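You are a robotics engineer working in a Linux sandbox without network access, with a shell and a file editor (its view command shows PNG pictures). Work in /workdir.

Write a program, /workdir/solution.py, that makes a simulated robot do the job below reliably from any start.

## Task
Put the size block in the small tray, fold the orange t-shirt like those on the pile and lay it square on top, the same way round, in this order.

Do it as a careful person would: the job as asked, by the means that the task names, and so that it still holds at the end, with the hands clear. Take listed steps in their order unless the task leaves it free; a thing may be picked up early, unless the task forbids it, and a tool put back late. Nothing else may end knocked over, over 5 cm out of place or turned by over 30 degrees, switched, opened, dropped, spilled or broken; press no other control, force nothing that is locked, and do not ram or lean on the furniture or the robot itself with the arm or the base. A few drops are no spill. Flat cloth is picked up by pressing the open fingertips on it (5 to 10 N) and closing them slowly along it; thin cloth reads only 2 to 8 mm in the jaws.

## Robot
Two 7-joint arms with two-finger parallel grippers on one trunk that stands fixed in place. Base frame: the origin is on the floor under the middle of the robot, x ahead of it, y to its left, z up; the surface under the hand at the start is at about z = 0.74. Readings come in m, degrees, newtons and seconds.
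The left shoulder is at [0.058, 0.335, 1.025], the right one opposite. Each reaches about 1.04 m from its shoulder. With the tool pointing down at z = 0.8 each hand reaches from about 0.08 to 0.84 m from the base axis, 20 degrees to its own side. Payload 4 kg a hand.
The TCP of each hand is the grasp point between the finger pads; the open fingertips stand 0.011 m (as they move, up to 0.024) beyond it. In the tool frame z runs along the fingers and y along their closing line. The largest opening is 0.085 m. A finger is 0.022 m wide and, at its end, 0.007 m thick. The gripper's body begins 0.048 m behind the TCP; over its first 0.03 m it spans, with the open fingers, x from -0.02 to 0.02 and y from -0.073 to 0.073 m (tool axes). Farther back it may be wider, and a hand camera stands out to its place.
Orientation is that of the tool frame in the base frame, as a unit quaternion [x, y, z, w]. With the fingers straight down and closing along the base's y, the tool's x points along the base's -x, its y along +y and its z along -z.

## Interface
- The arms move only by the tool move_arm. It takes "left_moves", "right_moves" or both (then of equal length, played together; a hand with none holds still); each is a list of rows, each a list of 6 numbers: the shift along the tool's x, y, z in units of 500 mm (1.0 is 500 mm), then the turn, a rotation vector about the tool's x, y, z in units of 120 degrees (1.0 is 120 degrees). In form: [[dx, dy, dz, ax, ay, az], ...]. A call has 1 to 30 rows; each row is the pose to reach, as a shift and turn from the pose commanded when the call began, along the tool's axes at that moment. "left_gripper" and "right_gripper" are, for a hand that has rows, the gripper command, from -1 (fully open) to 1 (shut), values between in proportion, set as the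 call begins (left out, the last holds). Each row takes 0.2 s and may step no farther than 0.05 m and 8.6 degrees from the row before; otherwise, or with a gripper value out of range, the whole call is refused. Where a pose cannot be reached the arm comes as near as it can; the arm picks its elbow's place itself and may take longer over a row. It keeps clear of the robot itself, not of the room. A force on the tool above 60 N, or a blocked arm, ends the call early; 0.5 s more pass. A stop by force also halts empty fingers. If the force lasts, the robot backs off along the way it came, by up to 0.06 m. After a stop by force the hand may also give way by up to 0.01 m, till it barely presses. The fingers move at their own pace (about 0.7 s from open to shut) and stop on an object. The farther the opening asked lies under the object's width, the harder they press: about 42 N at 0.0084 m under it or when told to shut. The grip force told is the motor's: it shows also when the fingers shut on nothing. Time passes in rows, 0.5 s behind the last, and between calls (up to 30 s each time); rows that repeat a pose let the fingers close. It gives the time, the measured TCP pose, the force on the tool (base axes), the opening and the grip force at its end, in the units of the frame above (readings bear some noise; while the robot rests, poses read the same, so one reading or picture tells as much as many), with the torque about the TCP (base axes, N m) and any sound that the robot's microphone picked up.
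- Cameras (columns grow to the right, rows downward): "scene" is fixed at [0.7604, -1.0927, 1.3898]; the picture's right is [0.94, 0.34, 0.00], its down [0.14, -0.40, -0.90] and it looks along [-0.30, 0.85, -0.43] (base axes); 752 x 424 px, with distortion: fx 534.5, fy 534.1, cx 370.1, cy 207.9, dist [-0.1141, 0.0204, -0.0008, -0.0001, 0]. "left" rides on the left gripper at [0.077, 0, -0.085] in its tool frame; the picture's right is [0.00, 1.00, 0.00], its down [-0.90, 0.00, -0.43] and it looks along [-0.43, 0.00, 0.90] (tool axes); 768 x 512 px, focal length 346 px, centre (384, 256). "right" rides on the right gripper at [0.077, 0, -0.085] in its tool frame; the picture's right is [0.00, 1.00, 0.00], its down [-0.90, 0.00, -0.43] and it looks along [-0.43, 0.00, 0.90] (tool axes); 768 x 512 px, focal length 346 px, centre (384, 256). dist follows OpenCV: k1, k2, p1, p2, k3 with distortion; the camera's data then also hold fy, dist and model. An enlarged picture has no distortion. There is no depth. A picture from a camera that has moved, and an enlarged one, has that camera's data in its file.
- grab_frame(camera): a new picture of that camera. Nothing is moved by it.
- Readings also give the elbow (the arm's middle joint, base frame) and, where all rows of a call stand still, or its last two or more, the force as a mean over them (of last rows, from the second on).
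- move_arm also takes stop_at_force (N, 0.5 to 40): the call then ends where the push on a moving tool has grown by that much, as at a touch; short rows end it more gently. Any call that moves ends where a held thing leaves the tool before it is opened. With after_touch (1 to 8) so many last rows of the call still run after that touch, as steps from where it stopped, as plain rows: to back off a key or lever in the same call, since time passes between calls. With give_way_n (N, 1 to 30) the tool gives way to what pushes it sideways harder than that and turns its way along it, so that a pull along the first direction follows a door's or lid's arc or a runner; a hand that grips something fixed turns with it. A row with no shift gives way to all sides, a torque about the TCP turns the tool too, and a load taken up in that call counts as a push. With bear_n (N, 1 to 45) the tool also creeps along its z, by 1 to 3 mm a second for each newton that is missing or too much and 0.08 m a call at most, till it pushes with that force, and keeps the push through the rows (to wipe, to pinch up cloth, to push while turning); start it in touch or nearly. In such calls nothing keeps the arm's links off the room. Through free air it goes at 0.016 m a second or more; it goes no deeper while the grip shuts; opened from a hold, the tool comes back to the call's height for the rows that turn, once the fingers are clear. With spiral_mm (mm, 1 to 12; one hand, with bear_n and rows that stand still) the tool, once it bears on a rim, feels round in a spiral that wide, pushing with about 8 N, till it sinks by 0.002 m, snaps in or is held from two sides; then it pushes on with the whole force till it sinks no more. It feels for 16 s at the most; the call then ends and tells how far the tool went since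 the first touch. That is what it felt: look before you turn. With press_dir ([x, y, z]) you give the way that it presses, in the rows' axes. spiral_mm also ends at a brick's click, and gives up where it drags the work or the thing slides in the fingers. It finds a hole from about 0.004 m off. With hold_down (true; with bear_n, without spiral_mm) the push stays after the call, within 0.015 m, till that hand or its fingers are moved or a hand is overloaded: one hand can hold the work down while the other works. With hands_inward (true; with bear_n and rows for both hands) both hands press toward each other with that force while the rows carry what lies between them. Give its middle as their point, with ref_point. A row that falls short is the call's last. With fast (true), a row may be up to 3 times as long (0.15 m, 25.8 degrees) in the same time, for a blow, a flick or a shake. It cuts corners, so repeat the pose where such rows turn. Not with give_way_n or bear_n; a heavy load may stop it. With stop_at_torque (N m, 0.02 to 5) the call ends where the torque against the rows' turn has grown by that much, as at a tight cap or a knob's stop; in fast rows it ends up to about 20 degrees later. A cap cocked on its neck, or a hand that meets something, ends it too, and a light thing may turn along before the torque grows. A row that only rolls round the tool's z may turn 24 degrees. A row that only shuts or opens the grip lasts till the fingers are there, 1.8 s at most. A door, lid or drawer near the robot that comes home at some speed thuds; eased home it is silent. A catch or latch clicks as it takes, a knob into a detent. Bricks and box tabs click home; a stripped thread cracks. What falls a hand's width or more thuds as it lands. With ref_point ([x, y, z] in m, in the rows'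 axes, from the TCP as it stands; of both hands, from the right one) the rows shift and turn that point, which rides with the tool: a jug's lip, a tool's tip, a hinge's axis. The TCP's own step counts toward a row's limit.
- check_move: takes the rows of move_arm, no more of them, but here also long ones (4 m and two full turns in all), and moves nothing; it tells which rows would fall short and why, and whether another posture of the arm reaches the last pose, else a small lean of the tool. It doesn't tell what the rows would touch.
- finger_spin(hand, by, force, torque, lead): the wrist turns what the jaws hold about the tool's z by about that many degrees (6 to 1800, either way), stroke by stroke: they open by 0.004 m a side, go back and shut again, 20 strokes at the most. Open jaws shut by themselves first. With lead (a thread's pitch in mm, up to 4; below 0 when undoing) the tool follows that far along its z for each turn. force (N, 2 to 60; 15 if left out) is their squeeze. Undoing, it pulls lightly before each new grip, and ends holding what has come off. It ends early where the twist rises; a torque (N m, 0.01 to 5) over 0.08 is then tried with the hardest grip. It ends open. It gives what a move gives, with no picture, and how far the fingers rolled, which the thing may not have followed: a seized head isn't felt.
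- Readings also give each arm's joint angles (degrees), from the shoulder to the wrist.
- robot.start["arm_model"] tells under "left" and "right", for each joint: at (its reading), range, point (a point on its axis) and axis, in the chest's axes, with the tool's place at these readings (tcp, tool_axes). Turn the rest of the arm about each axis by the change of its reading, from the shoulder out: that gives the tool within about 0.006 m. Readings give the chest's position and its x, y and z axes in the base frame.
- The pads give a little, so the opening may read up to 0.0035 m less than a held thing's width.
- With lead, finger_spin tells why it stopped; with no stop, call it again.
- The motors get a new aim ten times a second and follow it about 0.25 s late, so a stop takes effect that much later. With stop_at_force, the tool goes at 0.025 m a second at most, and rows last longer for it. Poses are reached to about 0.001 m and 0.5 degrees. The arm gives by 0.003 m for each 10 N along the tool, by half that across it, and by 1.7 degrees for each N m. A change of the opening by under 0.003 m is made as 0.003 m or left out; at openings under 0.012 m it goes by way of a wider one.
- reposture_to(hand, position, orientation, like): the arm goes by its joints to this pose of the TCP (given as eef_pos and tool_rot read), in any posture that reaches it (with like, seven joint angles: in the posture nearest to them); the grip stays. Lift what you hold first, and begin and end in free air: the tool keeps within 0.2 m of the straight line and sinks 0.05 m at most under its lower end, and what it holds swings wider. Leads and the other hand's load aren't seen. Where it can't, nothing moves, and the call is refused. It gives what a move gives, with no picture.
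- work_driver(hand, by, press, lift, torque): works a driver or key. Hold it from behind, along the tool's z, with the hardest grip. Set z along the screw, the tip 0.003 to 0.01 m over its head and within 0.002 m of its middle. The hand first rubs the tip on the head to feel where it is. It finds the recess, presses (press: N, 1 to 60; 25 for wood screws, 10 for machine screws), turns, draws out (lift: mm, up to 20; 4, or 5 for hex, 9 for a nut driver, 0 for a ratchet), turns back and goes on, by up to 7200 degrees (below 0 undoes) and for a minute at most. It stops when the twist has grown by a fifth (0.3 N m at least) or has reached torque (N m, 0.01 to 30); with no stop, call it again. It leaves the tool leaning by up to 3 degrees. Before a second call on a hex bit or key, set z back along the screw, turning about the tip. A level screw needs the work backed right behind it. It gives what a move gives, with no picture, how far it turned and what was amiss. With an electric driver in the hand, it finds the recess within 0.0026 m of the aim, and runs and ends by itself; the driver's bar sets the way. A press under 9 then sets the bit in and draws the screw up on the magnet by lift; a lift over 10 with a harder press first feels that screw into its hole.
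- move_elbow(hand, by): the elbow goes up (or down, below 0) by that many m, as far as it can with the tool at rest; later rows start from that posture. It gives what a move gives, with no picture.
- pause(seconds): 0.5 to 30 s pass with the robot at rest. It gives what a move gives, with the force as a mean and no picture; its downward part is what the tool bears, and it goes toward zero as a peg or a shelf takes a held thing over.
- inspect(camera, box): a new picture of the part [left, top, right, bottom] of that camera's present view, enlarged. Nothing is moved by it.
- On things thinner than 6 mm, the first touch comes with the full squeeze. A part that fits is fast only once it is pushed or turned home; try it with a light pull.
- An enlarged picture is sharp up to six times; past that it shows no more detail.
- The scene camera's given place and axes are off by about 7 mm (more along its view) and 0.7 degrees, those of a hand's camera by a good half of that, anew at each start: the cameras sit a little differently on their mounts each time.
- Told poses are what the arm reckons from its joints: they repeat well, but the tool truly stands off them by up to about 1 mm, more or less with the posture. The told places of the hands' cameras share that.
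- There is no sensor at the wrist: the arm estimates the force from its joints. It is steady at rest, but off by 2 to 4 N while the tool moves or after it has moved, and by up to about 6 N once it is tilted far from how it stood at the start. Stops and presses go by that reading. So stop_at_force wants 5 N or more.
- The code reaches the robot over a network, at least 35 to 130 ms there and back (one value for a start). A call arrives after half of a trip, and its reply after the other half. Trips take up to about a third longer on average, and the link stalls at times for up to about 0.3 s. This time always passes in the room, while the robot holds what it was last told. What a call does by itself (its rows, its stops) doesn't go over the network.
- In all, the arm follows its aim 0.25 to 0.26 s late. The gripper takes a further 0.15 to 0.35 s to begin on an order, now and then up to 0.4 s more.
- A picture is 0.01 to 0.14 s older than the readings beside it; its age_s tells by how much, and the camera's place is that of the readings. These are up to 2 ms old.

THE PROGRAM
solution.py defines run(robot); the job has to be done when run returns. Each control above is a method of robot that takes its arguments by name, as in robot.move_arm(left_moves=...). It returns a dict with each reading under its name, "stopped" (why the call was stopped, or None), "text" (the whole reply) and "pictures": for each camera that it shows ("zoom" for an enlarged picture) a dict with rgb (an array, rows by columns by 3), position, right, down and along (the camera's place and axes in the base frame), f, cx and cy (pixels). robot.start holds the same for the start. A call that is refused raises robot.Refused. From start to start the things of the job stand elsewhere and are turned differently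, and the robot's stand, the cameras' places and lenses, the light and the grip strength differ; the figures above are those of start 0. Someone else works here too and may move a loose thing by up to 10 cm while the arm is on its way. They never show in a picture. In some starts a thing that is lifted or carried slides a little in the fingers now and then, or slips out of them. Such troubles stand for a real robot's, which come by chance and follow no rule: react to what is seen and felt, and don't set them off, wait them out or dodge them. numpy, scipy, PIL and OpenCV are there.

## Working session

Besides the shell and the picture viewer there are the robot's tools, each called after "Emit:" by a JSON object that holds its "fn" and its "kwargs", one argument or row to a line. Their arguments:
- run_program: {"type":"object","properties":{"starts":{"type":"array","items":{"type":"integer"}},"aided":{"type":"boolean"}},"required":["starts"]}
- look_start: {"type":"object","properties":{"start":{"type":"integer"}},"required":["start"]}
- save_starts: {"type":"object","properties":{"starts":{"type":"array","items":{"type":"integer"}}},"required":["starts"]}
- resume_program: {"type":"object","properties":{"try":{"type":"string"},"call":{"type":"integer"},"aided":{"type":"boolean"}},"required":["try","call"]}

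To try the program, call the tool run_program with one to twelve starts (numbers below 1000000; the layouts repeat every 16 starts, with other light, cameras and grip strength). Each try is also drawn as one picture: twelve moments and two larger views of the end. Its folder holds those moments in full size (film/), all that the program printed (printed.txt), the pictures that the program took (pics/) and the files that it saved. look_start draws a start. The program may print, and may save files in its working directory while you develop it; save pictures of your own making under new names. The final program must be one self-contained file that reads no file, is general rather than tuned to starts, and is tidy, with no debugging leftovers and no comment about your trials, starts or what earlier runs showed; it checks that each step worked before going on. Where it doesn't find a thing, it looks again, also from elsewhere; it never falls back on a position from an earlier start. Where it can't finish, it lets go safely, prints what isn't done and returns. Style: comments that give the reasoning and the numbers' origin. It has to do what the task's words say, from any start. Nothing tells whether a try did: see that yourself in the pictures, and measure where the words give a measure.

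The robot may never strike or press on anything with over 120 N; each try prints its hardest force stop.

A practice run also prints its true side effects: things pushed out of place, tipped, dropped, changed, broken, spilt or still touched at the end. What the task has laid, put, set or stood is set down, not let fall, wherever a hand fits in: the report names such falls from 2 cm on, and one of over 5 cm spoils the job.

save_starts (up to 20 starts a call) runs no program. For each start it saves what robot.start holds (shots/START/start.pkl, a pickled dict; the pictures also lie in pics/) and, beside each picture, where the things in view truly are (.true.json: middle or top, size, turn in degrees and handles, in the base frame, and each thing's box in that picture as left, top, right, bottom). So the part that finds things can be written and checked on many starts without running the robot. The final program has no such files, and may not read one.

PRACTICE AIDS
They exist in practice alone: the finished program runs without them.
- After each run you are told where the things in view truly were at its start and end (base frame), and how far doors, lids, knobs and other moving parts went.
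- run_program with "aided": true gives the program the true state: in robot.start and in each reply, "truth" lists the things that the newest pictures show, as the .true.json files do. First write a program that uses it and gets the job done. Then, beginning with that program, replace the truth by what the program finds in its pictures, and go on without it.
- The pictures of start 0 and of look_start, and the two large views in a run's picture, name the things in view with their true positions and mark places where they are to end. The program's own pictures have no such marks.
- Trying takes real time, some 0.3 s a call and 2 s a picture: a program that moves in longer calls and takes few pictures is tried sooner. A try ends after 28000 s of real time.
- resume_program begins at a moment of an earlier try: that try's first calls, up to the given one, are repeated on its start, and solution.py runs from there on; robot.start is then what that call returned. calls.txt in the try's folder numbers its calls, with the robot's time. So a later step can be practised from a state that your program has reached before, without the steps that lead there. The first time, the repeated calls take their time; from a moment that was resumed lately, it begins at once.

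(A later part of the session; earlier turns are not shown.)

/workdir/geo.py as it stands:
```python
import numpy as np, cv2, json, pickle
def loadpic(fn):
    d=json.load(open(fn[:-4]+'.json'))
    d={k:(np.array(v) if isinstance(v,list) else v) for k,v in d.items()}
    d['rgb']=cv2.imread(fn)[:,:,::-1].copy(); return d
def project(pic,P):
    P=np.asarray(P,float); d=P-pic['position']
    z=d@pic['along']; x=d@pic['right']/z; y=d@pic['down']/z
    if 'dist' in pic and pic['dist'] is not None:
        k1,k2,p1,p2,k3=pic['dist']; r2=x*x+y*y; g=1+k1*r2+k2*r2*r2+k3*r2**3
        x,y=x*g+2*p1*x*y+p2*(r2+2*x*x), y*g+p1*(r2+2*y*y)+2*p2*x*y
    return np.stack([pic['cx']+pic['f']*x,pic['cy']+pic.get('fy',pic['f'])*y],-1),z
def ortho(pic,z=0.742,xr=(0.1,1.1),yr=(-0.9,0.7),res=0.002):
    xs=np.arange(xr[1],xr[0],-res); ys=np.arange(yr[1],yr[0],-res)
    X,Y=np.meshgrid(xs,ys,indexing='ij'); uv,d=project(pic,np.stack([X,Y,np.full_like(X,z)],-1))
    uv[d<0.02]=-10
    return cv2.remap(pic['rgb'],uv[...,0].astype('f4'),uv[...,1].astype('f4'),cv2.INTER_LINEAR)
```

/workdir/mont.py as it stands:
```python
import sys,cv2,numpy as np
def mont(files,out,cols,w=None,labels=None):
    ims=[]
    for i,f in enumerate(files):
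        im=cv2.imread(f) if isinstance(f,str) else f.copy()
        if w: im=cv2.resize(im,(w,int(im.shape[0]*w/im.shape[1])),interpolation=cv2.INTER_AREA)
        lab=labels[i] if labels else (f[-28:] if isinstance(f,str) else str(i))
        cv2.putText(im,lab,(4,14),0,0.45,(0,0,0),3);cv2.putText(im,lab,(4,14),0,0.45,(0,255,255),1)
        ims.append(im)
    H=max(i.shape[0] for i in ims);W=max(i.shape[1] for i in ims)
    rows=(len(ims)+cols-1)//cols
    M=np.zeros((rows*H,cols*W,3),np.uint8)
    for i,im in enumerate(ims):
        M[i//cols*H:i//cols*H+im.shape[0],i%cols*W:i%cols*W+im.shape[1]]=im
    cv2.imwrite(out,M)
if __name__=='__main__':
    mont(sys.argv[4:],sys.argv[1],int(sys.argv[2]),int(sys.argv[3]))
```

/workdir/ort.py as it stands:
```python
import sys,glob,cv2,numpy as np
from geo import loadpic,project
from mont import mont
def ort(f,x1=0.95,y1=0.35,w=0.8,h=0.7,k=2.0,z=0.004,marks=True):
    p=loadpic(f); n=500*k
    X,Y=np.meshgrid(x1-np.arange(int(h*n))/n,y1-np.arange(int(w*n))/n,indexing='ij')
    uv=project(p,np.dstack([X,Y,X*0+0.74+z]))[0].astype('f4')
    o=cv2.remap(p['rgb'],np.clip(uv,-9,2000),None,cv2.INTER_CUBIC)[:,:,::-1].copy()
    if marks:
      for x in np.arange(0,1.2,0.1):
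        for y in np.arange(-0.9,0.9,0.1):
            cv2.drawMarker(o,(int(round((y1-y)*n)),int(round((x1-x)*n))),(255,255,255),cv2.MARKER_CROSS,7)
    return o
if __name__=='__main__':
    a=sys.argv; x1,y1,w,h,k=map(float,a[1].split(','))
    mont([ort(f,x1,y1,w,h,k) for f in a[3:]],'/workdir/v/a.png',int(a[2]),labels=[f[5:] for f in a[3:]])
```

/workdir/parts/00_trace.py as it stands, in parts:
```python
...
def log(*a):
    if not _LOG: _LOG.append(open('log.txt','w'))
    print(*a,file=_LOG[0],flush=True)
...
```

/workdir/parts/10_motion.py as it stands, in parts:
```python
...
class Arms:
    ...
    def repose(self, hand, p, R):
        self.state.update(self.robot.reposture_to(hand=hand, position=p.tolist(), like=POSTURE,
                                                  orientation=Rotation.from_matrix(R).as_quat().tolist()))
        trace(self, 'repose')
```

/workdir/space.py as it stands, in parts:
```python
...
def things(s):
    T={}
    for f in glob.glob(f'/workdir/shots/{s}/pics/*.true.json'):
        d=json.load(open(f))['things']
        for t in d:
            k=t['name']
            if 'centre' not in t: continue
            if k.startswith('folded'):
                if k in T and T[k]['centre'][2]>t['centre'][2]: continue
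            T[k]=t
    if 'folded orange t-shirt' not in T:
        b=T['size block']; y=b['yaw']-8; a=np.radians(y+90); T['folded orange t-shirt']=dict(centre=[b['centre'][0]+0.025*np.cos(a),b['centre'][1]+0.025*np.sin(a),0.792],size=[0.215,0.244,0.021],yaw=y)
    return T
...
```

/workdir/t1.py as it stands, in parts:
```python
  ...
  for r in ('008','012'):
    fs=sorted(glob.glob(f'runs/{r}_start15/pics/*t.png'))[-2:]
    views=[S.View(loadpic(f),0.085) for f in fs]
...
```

```bash
cd /workdir; cat > sv.py <<'E'
"""survey pictures of a run, one ortho each: sv.py out cols k run_dirs..."""
import sys,glob,re,cv2,numpy as np
from ort import ort
from mont import mont
def surveys(d):
    fs=sorted(glob.glob(d+'/pics/*.png')); n=lambda f:int(f.split('/')[-1][:3]); out=[]
    for a,b in zip(fs,fs[1:]):
        if n(b)==n(a)+1 and 'left' in a and 'right' in b: out.append((a,b))
    return out
def lane(d):
    for l in open(d+'/log.txt'):
        if l.startswith('lane'): return float(l.split()[1])
    return 0
def near(d):
    for l in open(d+'/log.txt'):
        if l.startswith('table'): return float(re.findall(r'[-\d.]+',l)[0])
if __name__=='__main__':
    ims=[];lab=[]
    for d in sys.argv[4:]:
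        sv=surveys(d)[-int(sys.argv[1]):]
        for a,b in sv:
            ims.append(ort(b,near(d)+0.62,lane(d)+0.36,0.72,0.64,float(sys.argv[3]),marks=False)); lab.append(d[-2:]+' '+b.split('/')[-1][:3])
    mont(ims,'v/a.png',int(sys.argv[2]),labels=lab)
E
python sv.py 9 9 0.6 runs/020_start{33,35,38,39,40,47}
```

```text
(no output)
```

View /workdir/v/a.png

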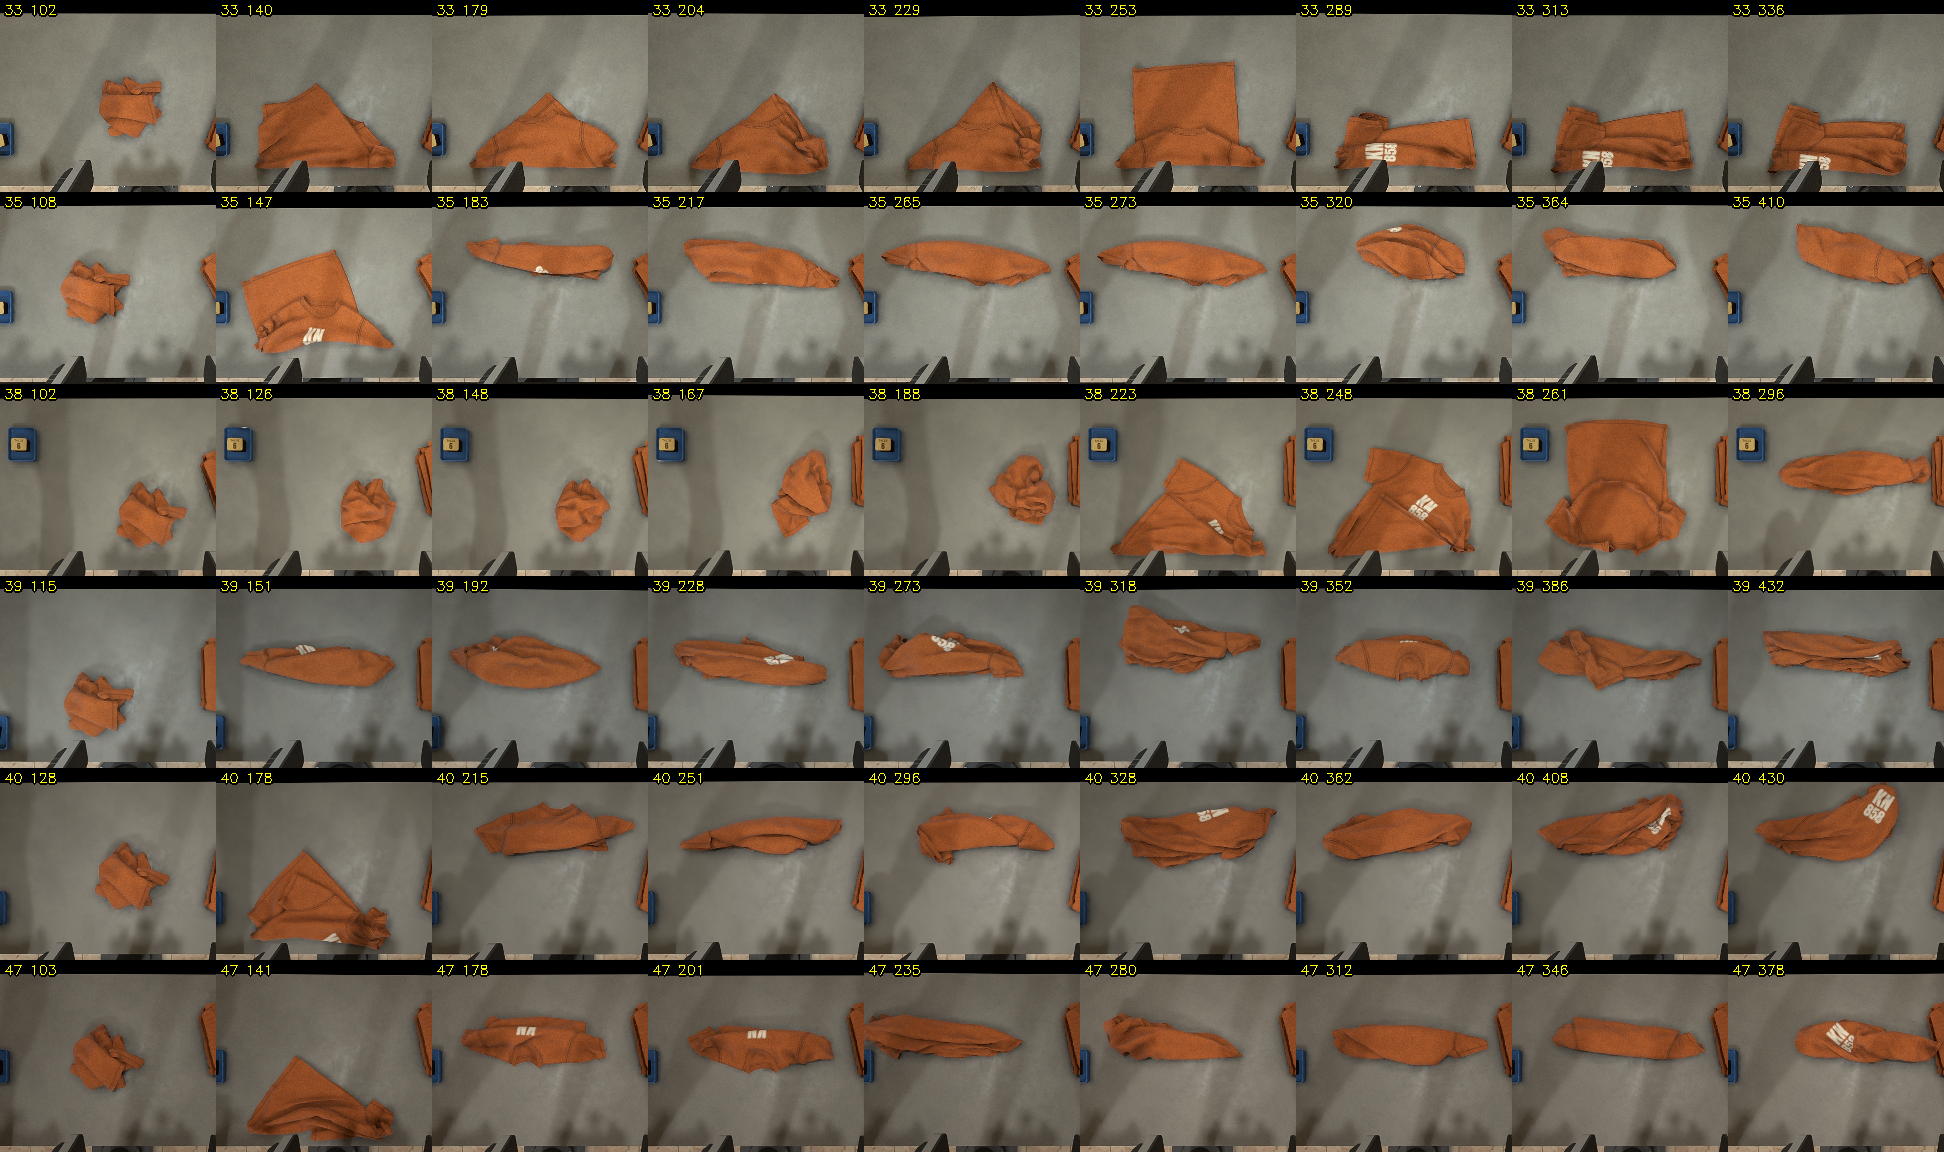

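```bash
cd /workdir; grep -n 'SHIRT' runs/020_start47/log.txt | cut -c1-60 | head -4; awk '/SHIRT/{n++} n>=1 && n<=2' runs/020_start47/log.txt | cut -c1-330; echo; awk '/SHIRT/{n++} n==1' runs/020_start32/log.txt | cut -c1-250
```

```text
60:SHIRT area 0.031 front False yoke [ 0.494 -0.054] -6 misf
90:SHIRT area 0.077 front True yoke [ 0.497 -0.145] 168 misf
121:SHIRT area 0.057 front True yoke [ 0.566 -0.083] 10 misf
141:SHIRT area 0.050 front False yoke [ 0.546 -0.082] 5 misf
SHIRT area 0.031 front False yoke [ 0.494 -0.054] -6 misfit 0.0108 pose [ 0.26  -0.278] 47.7 amiss 0.1250
   122.5 w 214 move 4 rows  l [0.586, -0.048, 0.959] F1.3 w0.0400 r [0.383, -0.579, 1.2] F0.2 w0.0853
   124.5 w 224 move 7 rows  l [0.588, -0.049, 0.801] F1.8 w0.0400 r [0.383, -0.579, 1.2] F-0.2 w0.0853
   127.5 w 291 hold 0.0  l [0.587, -0.05, 0.8] F1.4 w0.0048 r [0.383, -0.579, 1.2] F-0.2 w0.0853
   129.1 w 334 move 1 rows  l [0.587, -0.05, 0.8] F1.3 w0.0048 r [0.379, -0.581, 1.2] F1.0 w0.0853
   133.2 w 411 move 17 rows  l [0.516, -0.228, 1.27] F-0.9 w0.0044 r [0.379, -0.581, 1.2] F0.5 w0.0853
   137.4 w 494 move 14 rows  l [0.519, 0.199, 0.799] F1.2 w0.0044 r [0.379, -0.581, 1.2] F0.7 w0.0853
   139.4 w 533 move 6 rows  l [0.519, 0.199, 0.799] F1.6 w0.0044 r [0.398, -0.198, 1.084] F1.6 w0.0853
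   143.1 w 601 move 5 rows  l [0.519, 0.199, 0.799] F1.0 w0.0044 r [0.533, -0.141, 0.851] F0.7 w0.0400
   144.9 w 639 move 2 rows  l [0.519, 0.199, 0.799] F1.0 w0.0044 r [0.533, -0.141, 0.771] F0.0 w0.0400
   146.6 w 679 hold None  l [0.519, 0.199, 0.799] F1.0 w0.0044 r [0.533, -0.141, 0.768] F9.0 w0.0404
   148.4 w 724 hold 0.0  l [0.519, 0.199, 0.799] F1.0 w0.0044 r [0.533, -0.14, 0.77] F6.7 w0.0076
span 0.3408210527534941
   150.4 w 763 hold 0.025  l [0.518, 0.2, 0.798] F0.8 w0.0244 r [0.533, -0.14, 0.77] F6.5 w0.0076
   151.4 w 784 move 2 rows  l [0.519, 0.2, 0.87] F-1.0 w0.0244 r [0.533, -0.14, 0.77] F6.9 w0.0076
   154.2 w 832 move 6 rows  l [0.383, 0.58, 1.199] F0.4 w0.0853 r [0.533, -0.14, 0.77] F6.4 w0.0076
   158.4 w 880 move 18 rows  l [0.383, 0.58, 1.199] F-0.1 w0.0853 r [0.518, 0.111, 1.266] F-1.7 w0.0076
   161.9 w 920 move 14 rows  l [0.383, 0.58, 1.199] F0.0 w0.0853 r [0.518, -0.318, 0.799] F1.3 w0.0076
   165.6 w 954 move 7 rows  l [0.395, 0.083, 1.082] F-1.6 w0.0853 r [0.518, -0.317, 0.799] F0.7 w0.0076
   168.4 w 981 move 5 rows  l [0.566, 0.099, 0.85] F0.3 w0.0400 r [0.518, -0.317, 0.8] F0.7 w0.0076
   169.4 w 992 move 2 rows  l [0.564, 0.099, 0.772] F-0.1 w0.0400 r [0.518, -0.317, 0.799] F0.9 w0.0076
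   171.0 w1013 hold None  l [0.565, 0.098, 0.77] F7.2 w0.0404 r [0.518, -0.317, 0.799] F0.8 w0.0076
   173.1 w1040 hold 0.0  l [0.565, 0.098, 0.771] F6.7 w0.0056 r [0.518, -0.317, 0.799] F0.6 w0.0076
span 0.4182547190409213
   176.5 w1084 move 14 rows  l [0.667, 0.149, 1.196] F-0.5 w0.0056 r [0.668, -0.268, 1.2] F-1.1 w0.0072
   180.4 w1144 move 14 rows  l [0.368, 0.152, 0.78] F0.4 w0.0056 r [0.367, -0.265, 0.78] F2.0 w0.0072
   181.8 w1169 hold 0.025  l [0.368, 0.153, 0.779] F-0.8 w0.0256 r [0.367, -0.265, 0.779] F1.0 w0.0252
   183.0 w1183 move 2 rows  l [0.367, 0.153, 0.85] F-1.6 w0.0256 r [0.367, -0.265, 0.849] F-0.1 w0.0252
   183.9 w1189 move 1 rows  l [0.368, 0.152, 0.9] F0.8 w0.0256 r [0.367, -0.265, 0.9] F-0.9 w0.0252
   186.5 w1193 move 6 rows  l [0.459, 0.08, 1.211] F-2.0 w0.0848 r [0.458, -0.198, 1.212] F0.7 w0.0853
SHIRT area 0.077 front True yoke [ 0.497 -0.145] 168 misfit 0.0078 pose [ 0.552 -0.054] 174.6 amiss 0.0876
   189.4 w1199 move 4 rows  l [0.425, -0.038, 0.96] F0.5 w0.0400 r [0.382, -0.581, 1.202] F0.8 w0.0853
   190.9 w1201 move 3 rows  l [0.35, -0.272, 0.851] F-0.8 w0.0400 r [0.382, -0.581, 1.202] F0.4 w0.0853
   192.0 w1210 move 2 rows  l [0.35, -0.271, 0.771] F3.1 w0.0404 r [0.382, -0.581, 1.202] F1.2 w0.0853
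   193.7 w1230 hold None  l [0.35, -0.271, 0.77] F7.2 w0.0404 r [0.382, -0.581, 1.202] F1.0 w0.0853
   195.1 w1250 hold 0.0  l [0.351, -0.271, 0.769] F5.6 w0.0032 r [0.382, -0.581, 1.202] F1.2 w0.0853
   195.9 w1258 move 1 rows  l [0.351, -0.271, 0.769] F5.7 w0.0032 r [0.38, -0.58, 1.2] F1.3 w0.0853
   200.2 w1309 move 17 rows  l [0.516, -0.227, 1.266] F-0.3 w0.0032 r [0.38, -0.58, 1.2] F1.2 w0.0853
   203.7 w1357 move 14 rows  l [0.516, 0.203, 0.8] F1.1 w0.0032 r [0.38, -0.58, 1.2] F2.2 w0.0853
   205.8 w1382 move 5 rows  l [0.517, 0.202, 0.8] F0.4 w0.0032 r [0.397, -0.199, 1.08] F-0.5 w0.0853
   210.6 w1446 move 5 rows  l [0.516, 0.202, 0.8] F0.7 w0.0032 r [0.56, -0.129, 0.851] F0.8 w0.0396
   212.6 w1473 move 3 rows  l [0.516, 0.202, 0.8] F1.0 w0.0032 r [0.559, -0.129, 0.77] F1.7 w0.0396
   214.2 w1497 hold None  l [0.516, 0.202, 0.8] F1.0 w0.0032 r [0.559, -0.129, 0.767] F6.9 w0.0400
   216.5 w1526 hold 0.0  l [0.516, 0.202, 0.8] F1.0 w0.0032 r [0.56, -0.129, 0.769] F7.1 w0.0044
span 0.33509635927595516
   217.9 w1540 hold 0.025  l [0.516, 0.202, 0.8] F1.0 w0.0252 r [0.56, -0.129, 0.769] F7.1 w0.0044
   219.7 w1563 move 2 rows  l [0.517, 0.202, 0.87] F-1.6 w0.0252 r [0.56, -0.129, 0.769] F6.6 w0.0044
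   221.6 w1592 move 6 rows  l [0.381, 0.58, 1.201] F-0.7 w0.0848 r [0.56, -0.128, 0.769] F8.5 w0.0044
   225.9 w1659 move 18 rows  l [0.382, 0.58, 1.2] F0.0 w0.0848 r [0.516, 0.112, 1.265] F-1.4 w0.0044
   229.4 w1710 move 14 rows  l [0.382, 0.58, 1.2] F-0.2 w0.0848 r [0.517, -0.318, 0.8] F1.3 w0.0044
   233.3 w1761 move 7 rows  l [0.398, 0.083, 1.084] F-0.6 w0.0848 r [0.517, -0.317, 0.8] F0.8 w0.0044
   237.8 w1827 move 5 rows  l [0.551, 0.1, 0.851] F-1.5 w0.0404 r [0.517, -0.317, 0.8] F0.8 w0.0044
   238.8 w1842 move 2 rows  l [0.552, 0.101, 0.771] F2.1 w0.0404 r [0.517, -0.317, 0.8] F0.5 w0.0044
   240.4 w1866 hold None  l [0.552, 0.101, 0.767] F6.0 w0.0408 r [0.517, -0.317, 0.8] F0.7 w0.0044
   246.1 w1965 hold 0.0  l [0.552, 0.101, 0.769] F7.3 w0.0060 r [0.517, -0.317, 0.8] F0.7 w0.0044
span 0.4208045389489044
   248.9 w2008 move 14 rows  l [0.635, 0.152, 1.124] F0.1 w0.0048 r [0.632, -0.267, 1.115] F-0.2 w0.0044 right hand out of reach, approached as far as the arm can: row 9 (row 9: joint 1, 6 at its end (1 is at the shoulder); short by 0.013 m and 1.0 degrees)
   249.9 w2020 move 15 rows  l [0.679, 0.152, 1.136] F0.0 w0.0048 r [0.642, -0.265, 1.118] F-0.7 w0.0044 right hand out of reach, approached as far as the arm can: row 1 (row 1: joint 1, 6 at its end (1 is at the shoulder); short by 0.037 m and 3.0 degrees)
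   251.4 w2043 hold 0.025  l [0.679, 0.152, 1.137] F1.0 w0.0248 r [0.642, -0.265, 1.118] F-0.5 w0.0252
   252.2 w2048 move 2 rows  l [0.679, 0.152, 1.172] F0.6 w0.0248 r [0.641, -0.265, 1.129] F-0.3 w0.0252 right hand out of reach, approached as far as the arm can: row 1 (row 1: joint 1, 6 at its end (1 is at the shoulder); short by 0.024 m and 1.0 degrees)
   256.1 w2054 move 6 rows  l [0.458, 0.081, 1.211] F-0.5 w0.0848 r [0.457, -0.198, 1.213] F0.6 w0.0853

SHIRT area 0.031 front False yoke [ 0.565 -0.102] 29 misfit 0.0108 pose [ 0.331 -0.15 ] 6.1 amiss 0.1239
   152.0 w 262 move 6 rows  l [0.631, -0.022, 0.967] F0.7 w0.0400 r [0.381, -0.581, 1.2] F0.0 w0.0853 left hand out of reach, approached as far as the arm can: row 6 (row 6: joint 1 at its end (1 is at the shoulder); short by 0.012 m and 2.0 degrees)
   153.7 w 263 move 7 rows  l [0.635, -0.026, 0.887] F1.0 w0.0400 r [0.381, -0.58, 1.2] F0.2 w0.0853 left hand out of reach, approached as far as the arm can: row 5 (row 5: joint 1 at its end (1 is at the shoulder); short by 0.02 m and 6.0 degrees)
   155.1 w 265 hold 0.0  l [0.635, -0.027, 0.887] F0.8 w0.0000 r [0.381, -0.58, 1.2] F0.1 w0.0853
   156.5 w 268 move 4 rows  l [0.635, -0.026, 0.882] F0.9 w0.0400 r [0.381, -0.58, 1.2] F0.1 w0.0853 left hand out of reach, approached as far as the arm can: row 1 (row 1: joint 1 at its end (1 is at the shoulder); short by 0.012 m and 4.0 degrees)
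   157.9 w 269 hold 0.0  l [0.635, -0.026, 0.882] F0.8 w0.0000 r [0.381, -0.58, 1.2] F0.2 w0.0853
   159.4 w 271 move 2 rows  l [0.636, -0.027, 0.883] F1.4 w0.0400 r [0.381, -0.58, 1.2] F0.2 w0.0853 left hand out of reach, approached as far as the arm can: row 1 (row 1: joint 1 at its end (1 is at the shoulder); short by 0.057 m and 14.0 degrees)
   160.2 w 272 move 5 rows  l [0.638, -0.028, 0.882] F1.4 w0.0400 r [0.381, -0.58, 1.2] F0.1 w0.0853 left hand out of reach, approached as far as the arm can: row 1 (row 1: joint 1 at its end (1 is at the shoulder); short by 0.03 m and 5.0 degrees)
   161.9 w 274 hold None  l [0.637, -0.028, 0.873] F2.3 w0.0400 r [0.381, -0.58, 1.2] F0.2 w0.0853
   163.4 w 276 hold 0.0  l [0.637, -0.028, 0.872] F2.4 w0.0000 r [0.381, -0.58, 1.2] F0.2 w0.0853
trouble the cloth is not in the fingers
   166.5 w 281 move 7 rows  l [0.504, 0.229, 1.212] F-0.1 w0.0853 r [0.509, -0.051, 1.212] F0.1 w0.0853
```

```bash
cd /workdir; which gcc cc g++ clang tcc; python -c "import numba" ; python -c "import mujoco"; python -c "import torch"; pip list 2>/dev/null | head -40; nproc; free -g; ls runs/020_start47/pics | tr '\n' ' '
```

```text
2
               total        used        free      shared  buff/cache   available
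Mem:               3           0           3           0           0           3
Swap:              0           0           0
000_left.json 000_left.png 000_right.json 000_right.png 000_scene.json 000_scene.png 007_left.json 007_left.png 008_right.json 008_right.png 010_left.json 010_left.png 011_right.json 011_right.png 014_left.json 014_left.png 015_right.json 015_right.png 017_left.json 017_left.png 018_right.json 018_right.png 022_right.json 022_right.png 032_right.json 032_right.png 041_left.json 041_left.png 042_right.json 042_right.png 044_left.json 044_left.png 045_right.json 045_right.png 048_right.json 048_right.png 050_left.json 050_left.png 051_right.json 051_right.png 054_left.json 054_left.png 055_right.json 055_right.png 057_left.json 057_left.png 058_right.json 058_right.png 060_left.json 060_left.png 061_right.json 061_right.png 064_left.json 064_left.png 065_right.json 065_right.png 068_left.json 068_left.png 069_right.json 069_right.png 071_left.json 071_left.png 072_right.json 072_right.png 075_right.json 075_right.png 077_left.json 077_left.png 078_right.json 078_right.png 080_left.json 080_left.png 081_right.json 081_right.png 086_left.json 086_left.png 087_left.json 087_left.png 098_left.json 098_left.png 099_right.json 099_right.png 102_left.json 102_left.png 103_right.json 103_right.png 113_right.json 113_right.png 127_left.json 127_left.png 140_left.json 140_left.png 141_right.json 141_right.png 152_right.json 152_right.png 165_left.json 165_left.png 177_left.json 177_left.png 178_right.json 178_right.png 189_right.json 189_right.png 200_left.json 200_left.png 201_right.json 201_right.png 211_right.json 211_right.png 223_left.json 223_left.png 234_left.json 234_left.png 235_right.json 235_right.png 244_right.json 244_right.png 256_left.json 256_left.png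 268_right.json 268_right.png 279_left.json 279_left.png 280_right.json 280_right.png 288_right.json 288_right.png 300_left.json 300_left.png 311_left.json 311_left.png 312_right.json 312_right.png 323_right.json 323_right.png 335_left.json 335_left.png 345_left.json 345_left.png 346_right.json 346_right.png 355_right.json 355_right.png 367_left.json 367_left.png 377_left.json 377_left.png 378_right.json 378_right.png 387_right.json 387_right.png 399_left.json 399_left.png which: no gcc in (/usr/local/sbin:/usr/local/bin:/usr/sbin:/usr/bin:/sbin:/bin)
which: no cc in (/usr/local/sbin:/usr/local/bin:/usr/sbin:/usr/bin:/sbin:/bin)
which: no g++ in (/usr/local/sbin:/usr/local/bin:/usr/sbin:/usr/bin:/sbin:/bin)
which: no clang in (/usr/local/sbin:/usr/local/bin:/usr/sbin:/usr/bin:/sbin:/bin)
which: no tcc in (/usr/local/sbin:/usr/local/bin:/usr/sbin:/usr/bin:/sbin:/bin)
Traceback (most recent call last):
  File "<string>", line 1, in <module>
    import numba
ModuleNotFoundError: No module named 'numba'
Traceback (most recent call last):
  File "<string>", line 1, in <module>
    import torch
ModuleNotFoundError: No module named 'torch'
```

```bash
cd /workdir; python -c "import mujoco; print(mujoco.__version__)"; python -c "import scipy,numpy,cv2; print(scipy.__version__,numpy.__version__,cv2.__version__)"; cat ik.py; sed -n 95,112p runs/020_start32/calls.txt | cut -c1-200; python - <<'E'
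import pickle
s=pickle.load(open('shots/0/start.pkl','rb'))
for h in ('left','right'):
    m=s['arm_model'][h]
    print(h, {k:v for k,v in m.items() if k!='joints'} if isinstance(m,dict) else '')
    for j in m['joints']: print(j)
E
grep -h 'short by' runs/020_*/log.txt | sed 's/.*w0\.[0-9]* //' | sed 's/row [0-9]*//g; s/short by.*//' | sort | uniq -c | sort -rn | head -20
```

```text
3.10.0
1.16.1 2.3.5 4.12.0
import numpy as np,pickle
from scipy.spatial.transform import Rotation as Rot
M=pickle.load(open('/workdir/shots/0/start.pkl','rb'))['arm_model']
CH=np.array([0,0,1.0249])
def fk(h,q):
    m=M[h]; R=np.eye(3); t=np.zeros(3); pts=[];ax=[]
    for i in range(7):
        p=R@np.array(m['point'][i])+t; a=R@np.array(m['axis'][i]); a/=np.linalg.norm(a)
        pts.append(p+CH);ax.append(a)
        D=Rot.from_rotvec(a*np.radians(q[i]-m['at'][i])).as_matrix()
        R=D@R; t=D@(t-p)+p
    return R@np.array(m['tcp'])+t+CH, R@np.array(m['tool_axes']).T, np.array(pts), np.array(ax)
def ik(h,q,p,R,n=60):
    q=np.array(q,float); lim=np.array(M[h]['range'])
    for it in range(n):
        P,Q,pts,ax=fk(h,q)
        e=np.r_[p-P,0.3*Rot.from_matrix(R@Q.T).as_rotvec()]
        if np.linalg.norm(e)<3e-4: break
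        J=np.vstack([np.cross(ax,P-pts).T,0.3*ax.T])
        w=np.ones(7)
        for k in range(3):
            Jw=J*w; dq=np.degrees(w*(Jw.T@np.linalg.solve(Jw@Jw.T+1e-4*np.eye(6),e)))
            bad=((q+dq>lim[:,1])|(q+dq<lim[:,0]))&(w>0)
            if not bad.any(): break
            w[bad]=0
        dq*=min(1,10/np.abs(dq).max()); q=np.clip(q+dq,lim[:,0],lim[:,1])
    return q,np.linalg.norm(e)
def follow(h,q,path,verbose=True):
    for p,R in path:
        P,Q,_,_=fk(h,q); rv=Rot.from_matrix(Q.T@R).as_rotvec(); p=np.array(p,float); worst=0
        for s in np.linspace(0,1,21)[1:]:
            q,e=ik(h,q,P+(p-P)*s,Q@Rot.from_rotvec(rv*s).as_matrix()); worst=max(worst,e)
        if verbose: print(h,np.round(p,2),np.round(q),'err %.3f worst %.3f'%(e,worst),'elbow',np.round(fk(h,q)[2][3],2))
    return q
95 139.0 s move_arm
96 140.2 s move_arm
97 141.3 s move_arm
98 142.1 s move_arm
99 146.0 s move_arm
100 146.2 s grab_frame
101 146.3 s grab_frame
102 148.3 s move_arm
103 148.4 s grab_frame
104 148.6 s grab_frame
105 152.0 s move_arm
106 153.7 s move_arm
107 155.1 s move_arm
108 156.5 s move_arm
109 157.9 s move_arm
110 159.4 s move_arm
111 160.2 s move_arm
112 161.9 s move_arm
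left {'at': [-16.86, 20.19, -58.51, 80.32, 17.12, 88.77, 139.62], 'range': [[-175.0, 175.0], [-126.0, 126.0], [-175.0, 175.0], [2.0, 145.0], [-175.0, 175.0], [-117.0, 117.0], [-175.0, 175.0]], 'point': [[0.06, 0.33, -0.1284], [0.0584, 0.3351, 0.0], [0.1261, 0.3623, 0.1975], [0.1916, 0.3787, 0.3968], [0.3465, 0.239, 0.3945], [0.4271, 0.1703, 0.3924], [0.4271, 0.17, 0.225]], 'axis': [[0.0, 0.0, -1.0], [-0.29, 0.957, 0.0], [0.3302, 0.1001, 0.9386], [0.6145, 0.732, -0.2943], [0.7618, -0.6476, -0.0199], [0.6477, 0.7619, 0.0], [0.0012, -0.001, -1.0]], 'slides': [False, False, False, False, False, False, False], 'tcp': [0.4273, 0.1699, 0.0829], 'tool_axes': [[-1.0, -0.0003, -0.0012], [-0.0003, 1.0, -0.001], [0.0012, -0.001, -1.0]]}
    120 left hand out of reach, approached as far as the arm can:  (: joint 1 at its end (1 is at the shoulder); 
     74 right hand out of reach, approached as far as the arm can:  (: joint 1, 6 at its end (1 is at the shoulder); 
     23 left hand out of reach, approached as far as the arm can:  (: the arm would meet the robot's body; 
     23 left hand out of reach, approached as far as the arm can:  (: joint 1, 6 at its end (1 is at the shoulder); 
     15 right hand out of reach, approached as far as the arm can:  (: joint 3, 5 at its end (1 is at the shoulder); 
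      8 right hand out of reach, approached as far as the arm can:  (: joint 3, 5, 7 at its end (1 is at the shoulder); 
      4 right hand out of reach, approached as far as the arm can:  (: joint 1 at its end (1 is at the shoulder); 
      2 right hand out of reach, approached as far as the arm can:  (: joint 6, 7 at its end (1 is at the shoulder); 
      1 left hand out of reach, approached as far as the arm can:  (: joint 3 at its end (1 is at the shoulder); Traceback (most recent call last):
  File "<stdin>", line 6, in <module>
KeyError: 'joints'
```

```bash
cd /workdir; cat > tv.py <<'E'
import sys,glob,re,cv2,numpy as np
from sv import *
ims=[];lab=[]
for d in sys.argv[1:]:
    fs=sorted(glob.glob(d+'/pics/*.png')); sv=surveys(d); pair={f for p in sv for f in p}
    first=int(sv[-9][0].split('/')[-1][:3])
    one=[f for f in fs if f not in pair and int(f.split('/')[-1][:3])>first][:6]
    for f in one:
        ims.append(ort(f,max(near(d)+0.22,0.46)+0.16,lane(d)+0.3,0.6,0.32,1.05,z=0.01,marks=False)); lab.append(d[-2:]+' '+f.split('/')[-1][:5])
mont(ims,'v/a.png',6,labels=lab)
E
python tv.py runs/020_start{33,35,36,38,39,40,47}
```

```text
(no output)
```

View /workdir/v/a.png

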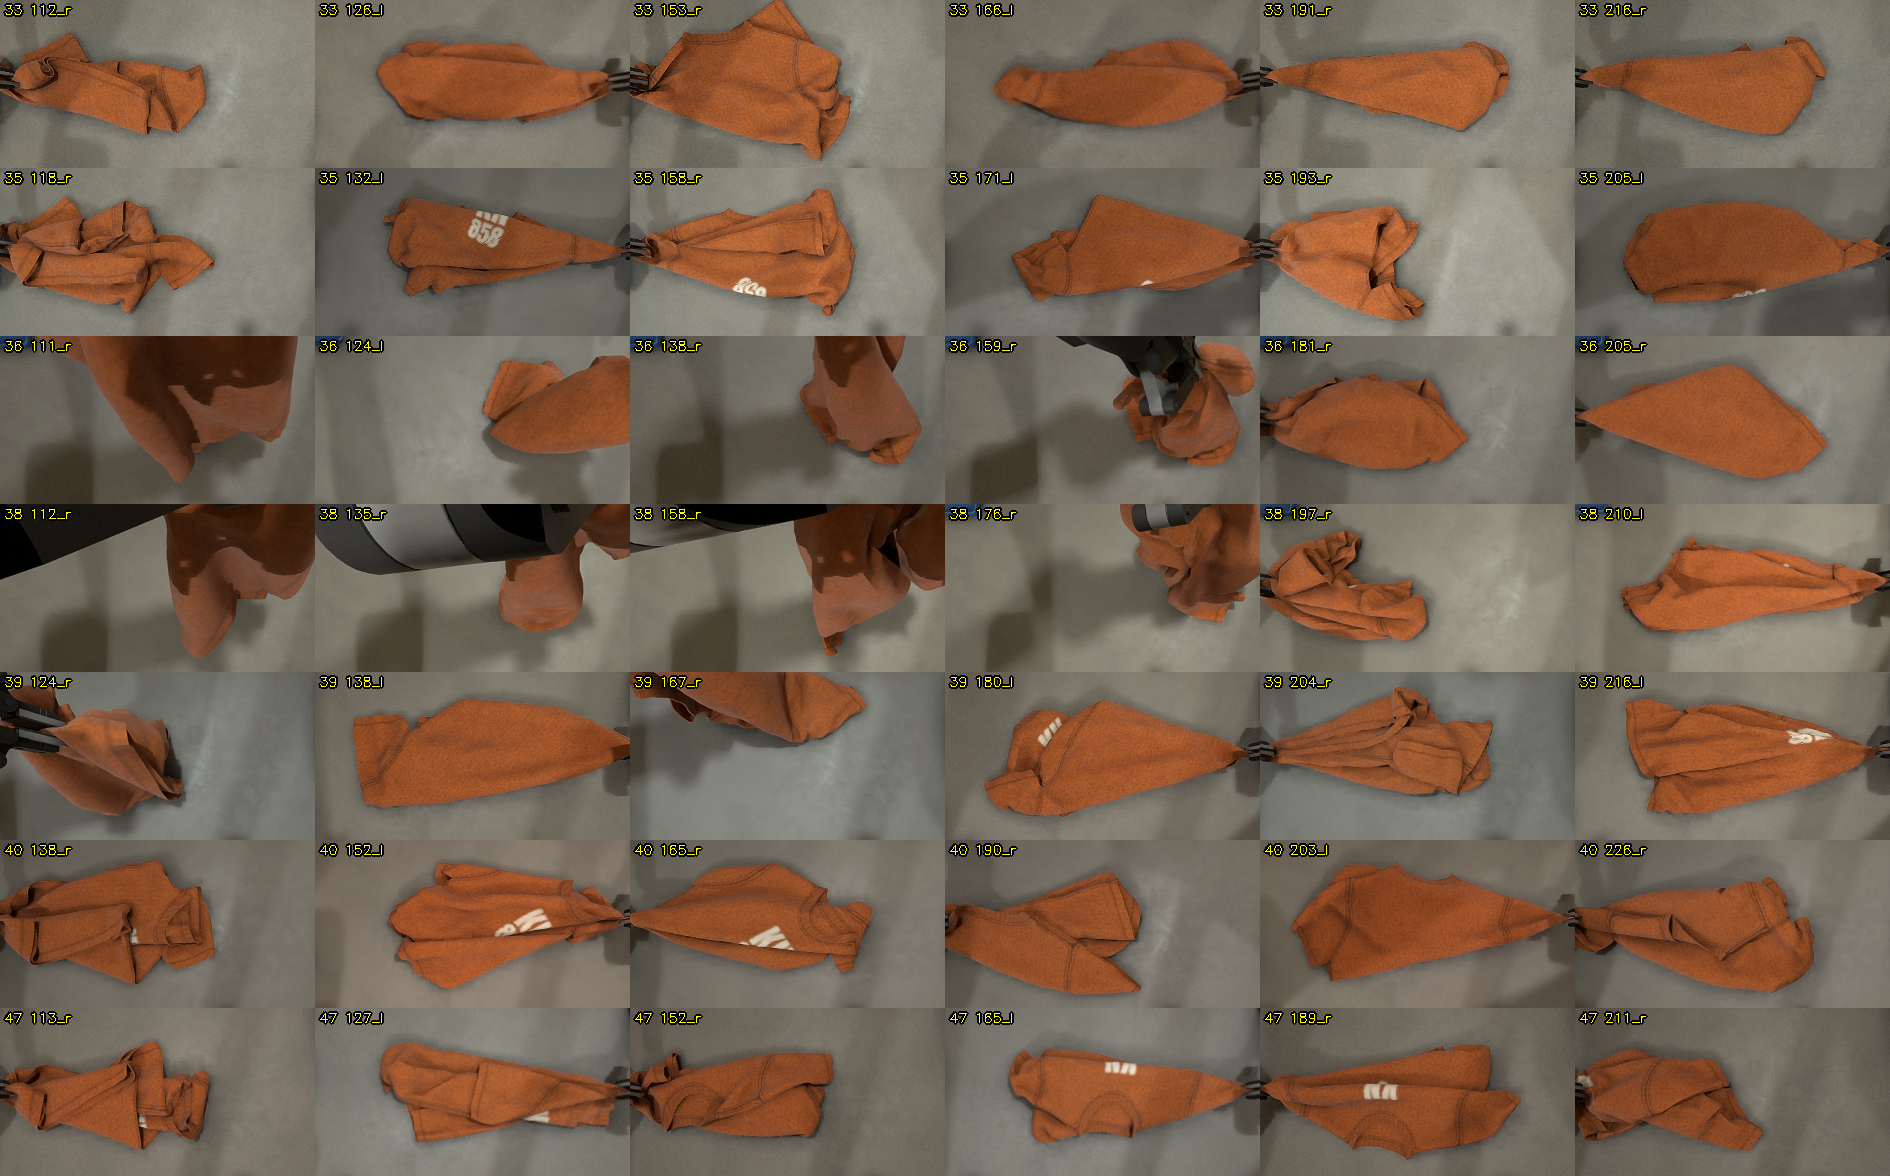

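```bash
cd /workdir; cat > t3.py <<'E'
import glob,cv2,numpy as np
from sv import *
from space import things
ims=[]
for s in (33,39,47):
    d=f'runs/020_start{s}'; a,b=surveys(d)[-9]
    T=things(s%16)['orange t-shirt']; 
    if s==33: print(T)
    c=T['centre']; x1,y1=c[0]+0.15,c[1]+0.15
    fs=[f for f in sorted(glob.glob(d+'/pics/*t.png'))]
    from geo import loadpic,project
    best=min(fs[:40],key=lambda f:np.linalg.norm(loadpic(f)['position']-c)+ (0 if (lambda uv:(60<uv[0]<700 and 60<uv[1]<300))(project(loadpic(f),np.array(c))[0]) else 9))
    o=ort(best,x1,y1,0.3,0.3,4,0.035,marks=False)
    for k,p in enumerate(T.get('corners',[])):
        q=(int((y1-p[1])*2000),int((x1-p[0])*2000)); cv2.circle(o,q,5,(255,255,0),1); cv2.putText(o,str(k),q,0,0.7,(255,255,0),2)
    ims.append(o)
mont(ims,'v/a.png',3)
E
python t3.py
```

```text
{'name': 'orange t-shirt', 'centre': [0.617, 0.048, 0.773], 'corners': [[0.523, 0.117, 0.749], [0.559, -0.037, 0.776], [0.701, -0.053, 0.752], [0.71, 0.13, 0.742]], 'top_z': 0.832, 'own_corners': [[0.606, -0.002, 0.775], [0.59, 0.017, 0.741], [0.611, 0.088, 0.741], [0.677, -0.056, 0.751]], 'lies_open': 0.17, 'neck': [0.679, 0.062, 0.742], 'box': [123, 194, 315, 352]}
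```

```bash
cd /workdir; sed -i "s/T.get('corners',\[\])/T['own_corners']+[T['neck']]/" t3.py; python t3.py >/dev/null
```

```text
(no output)
```

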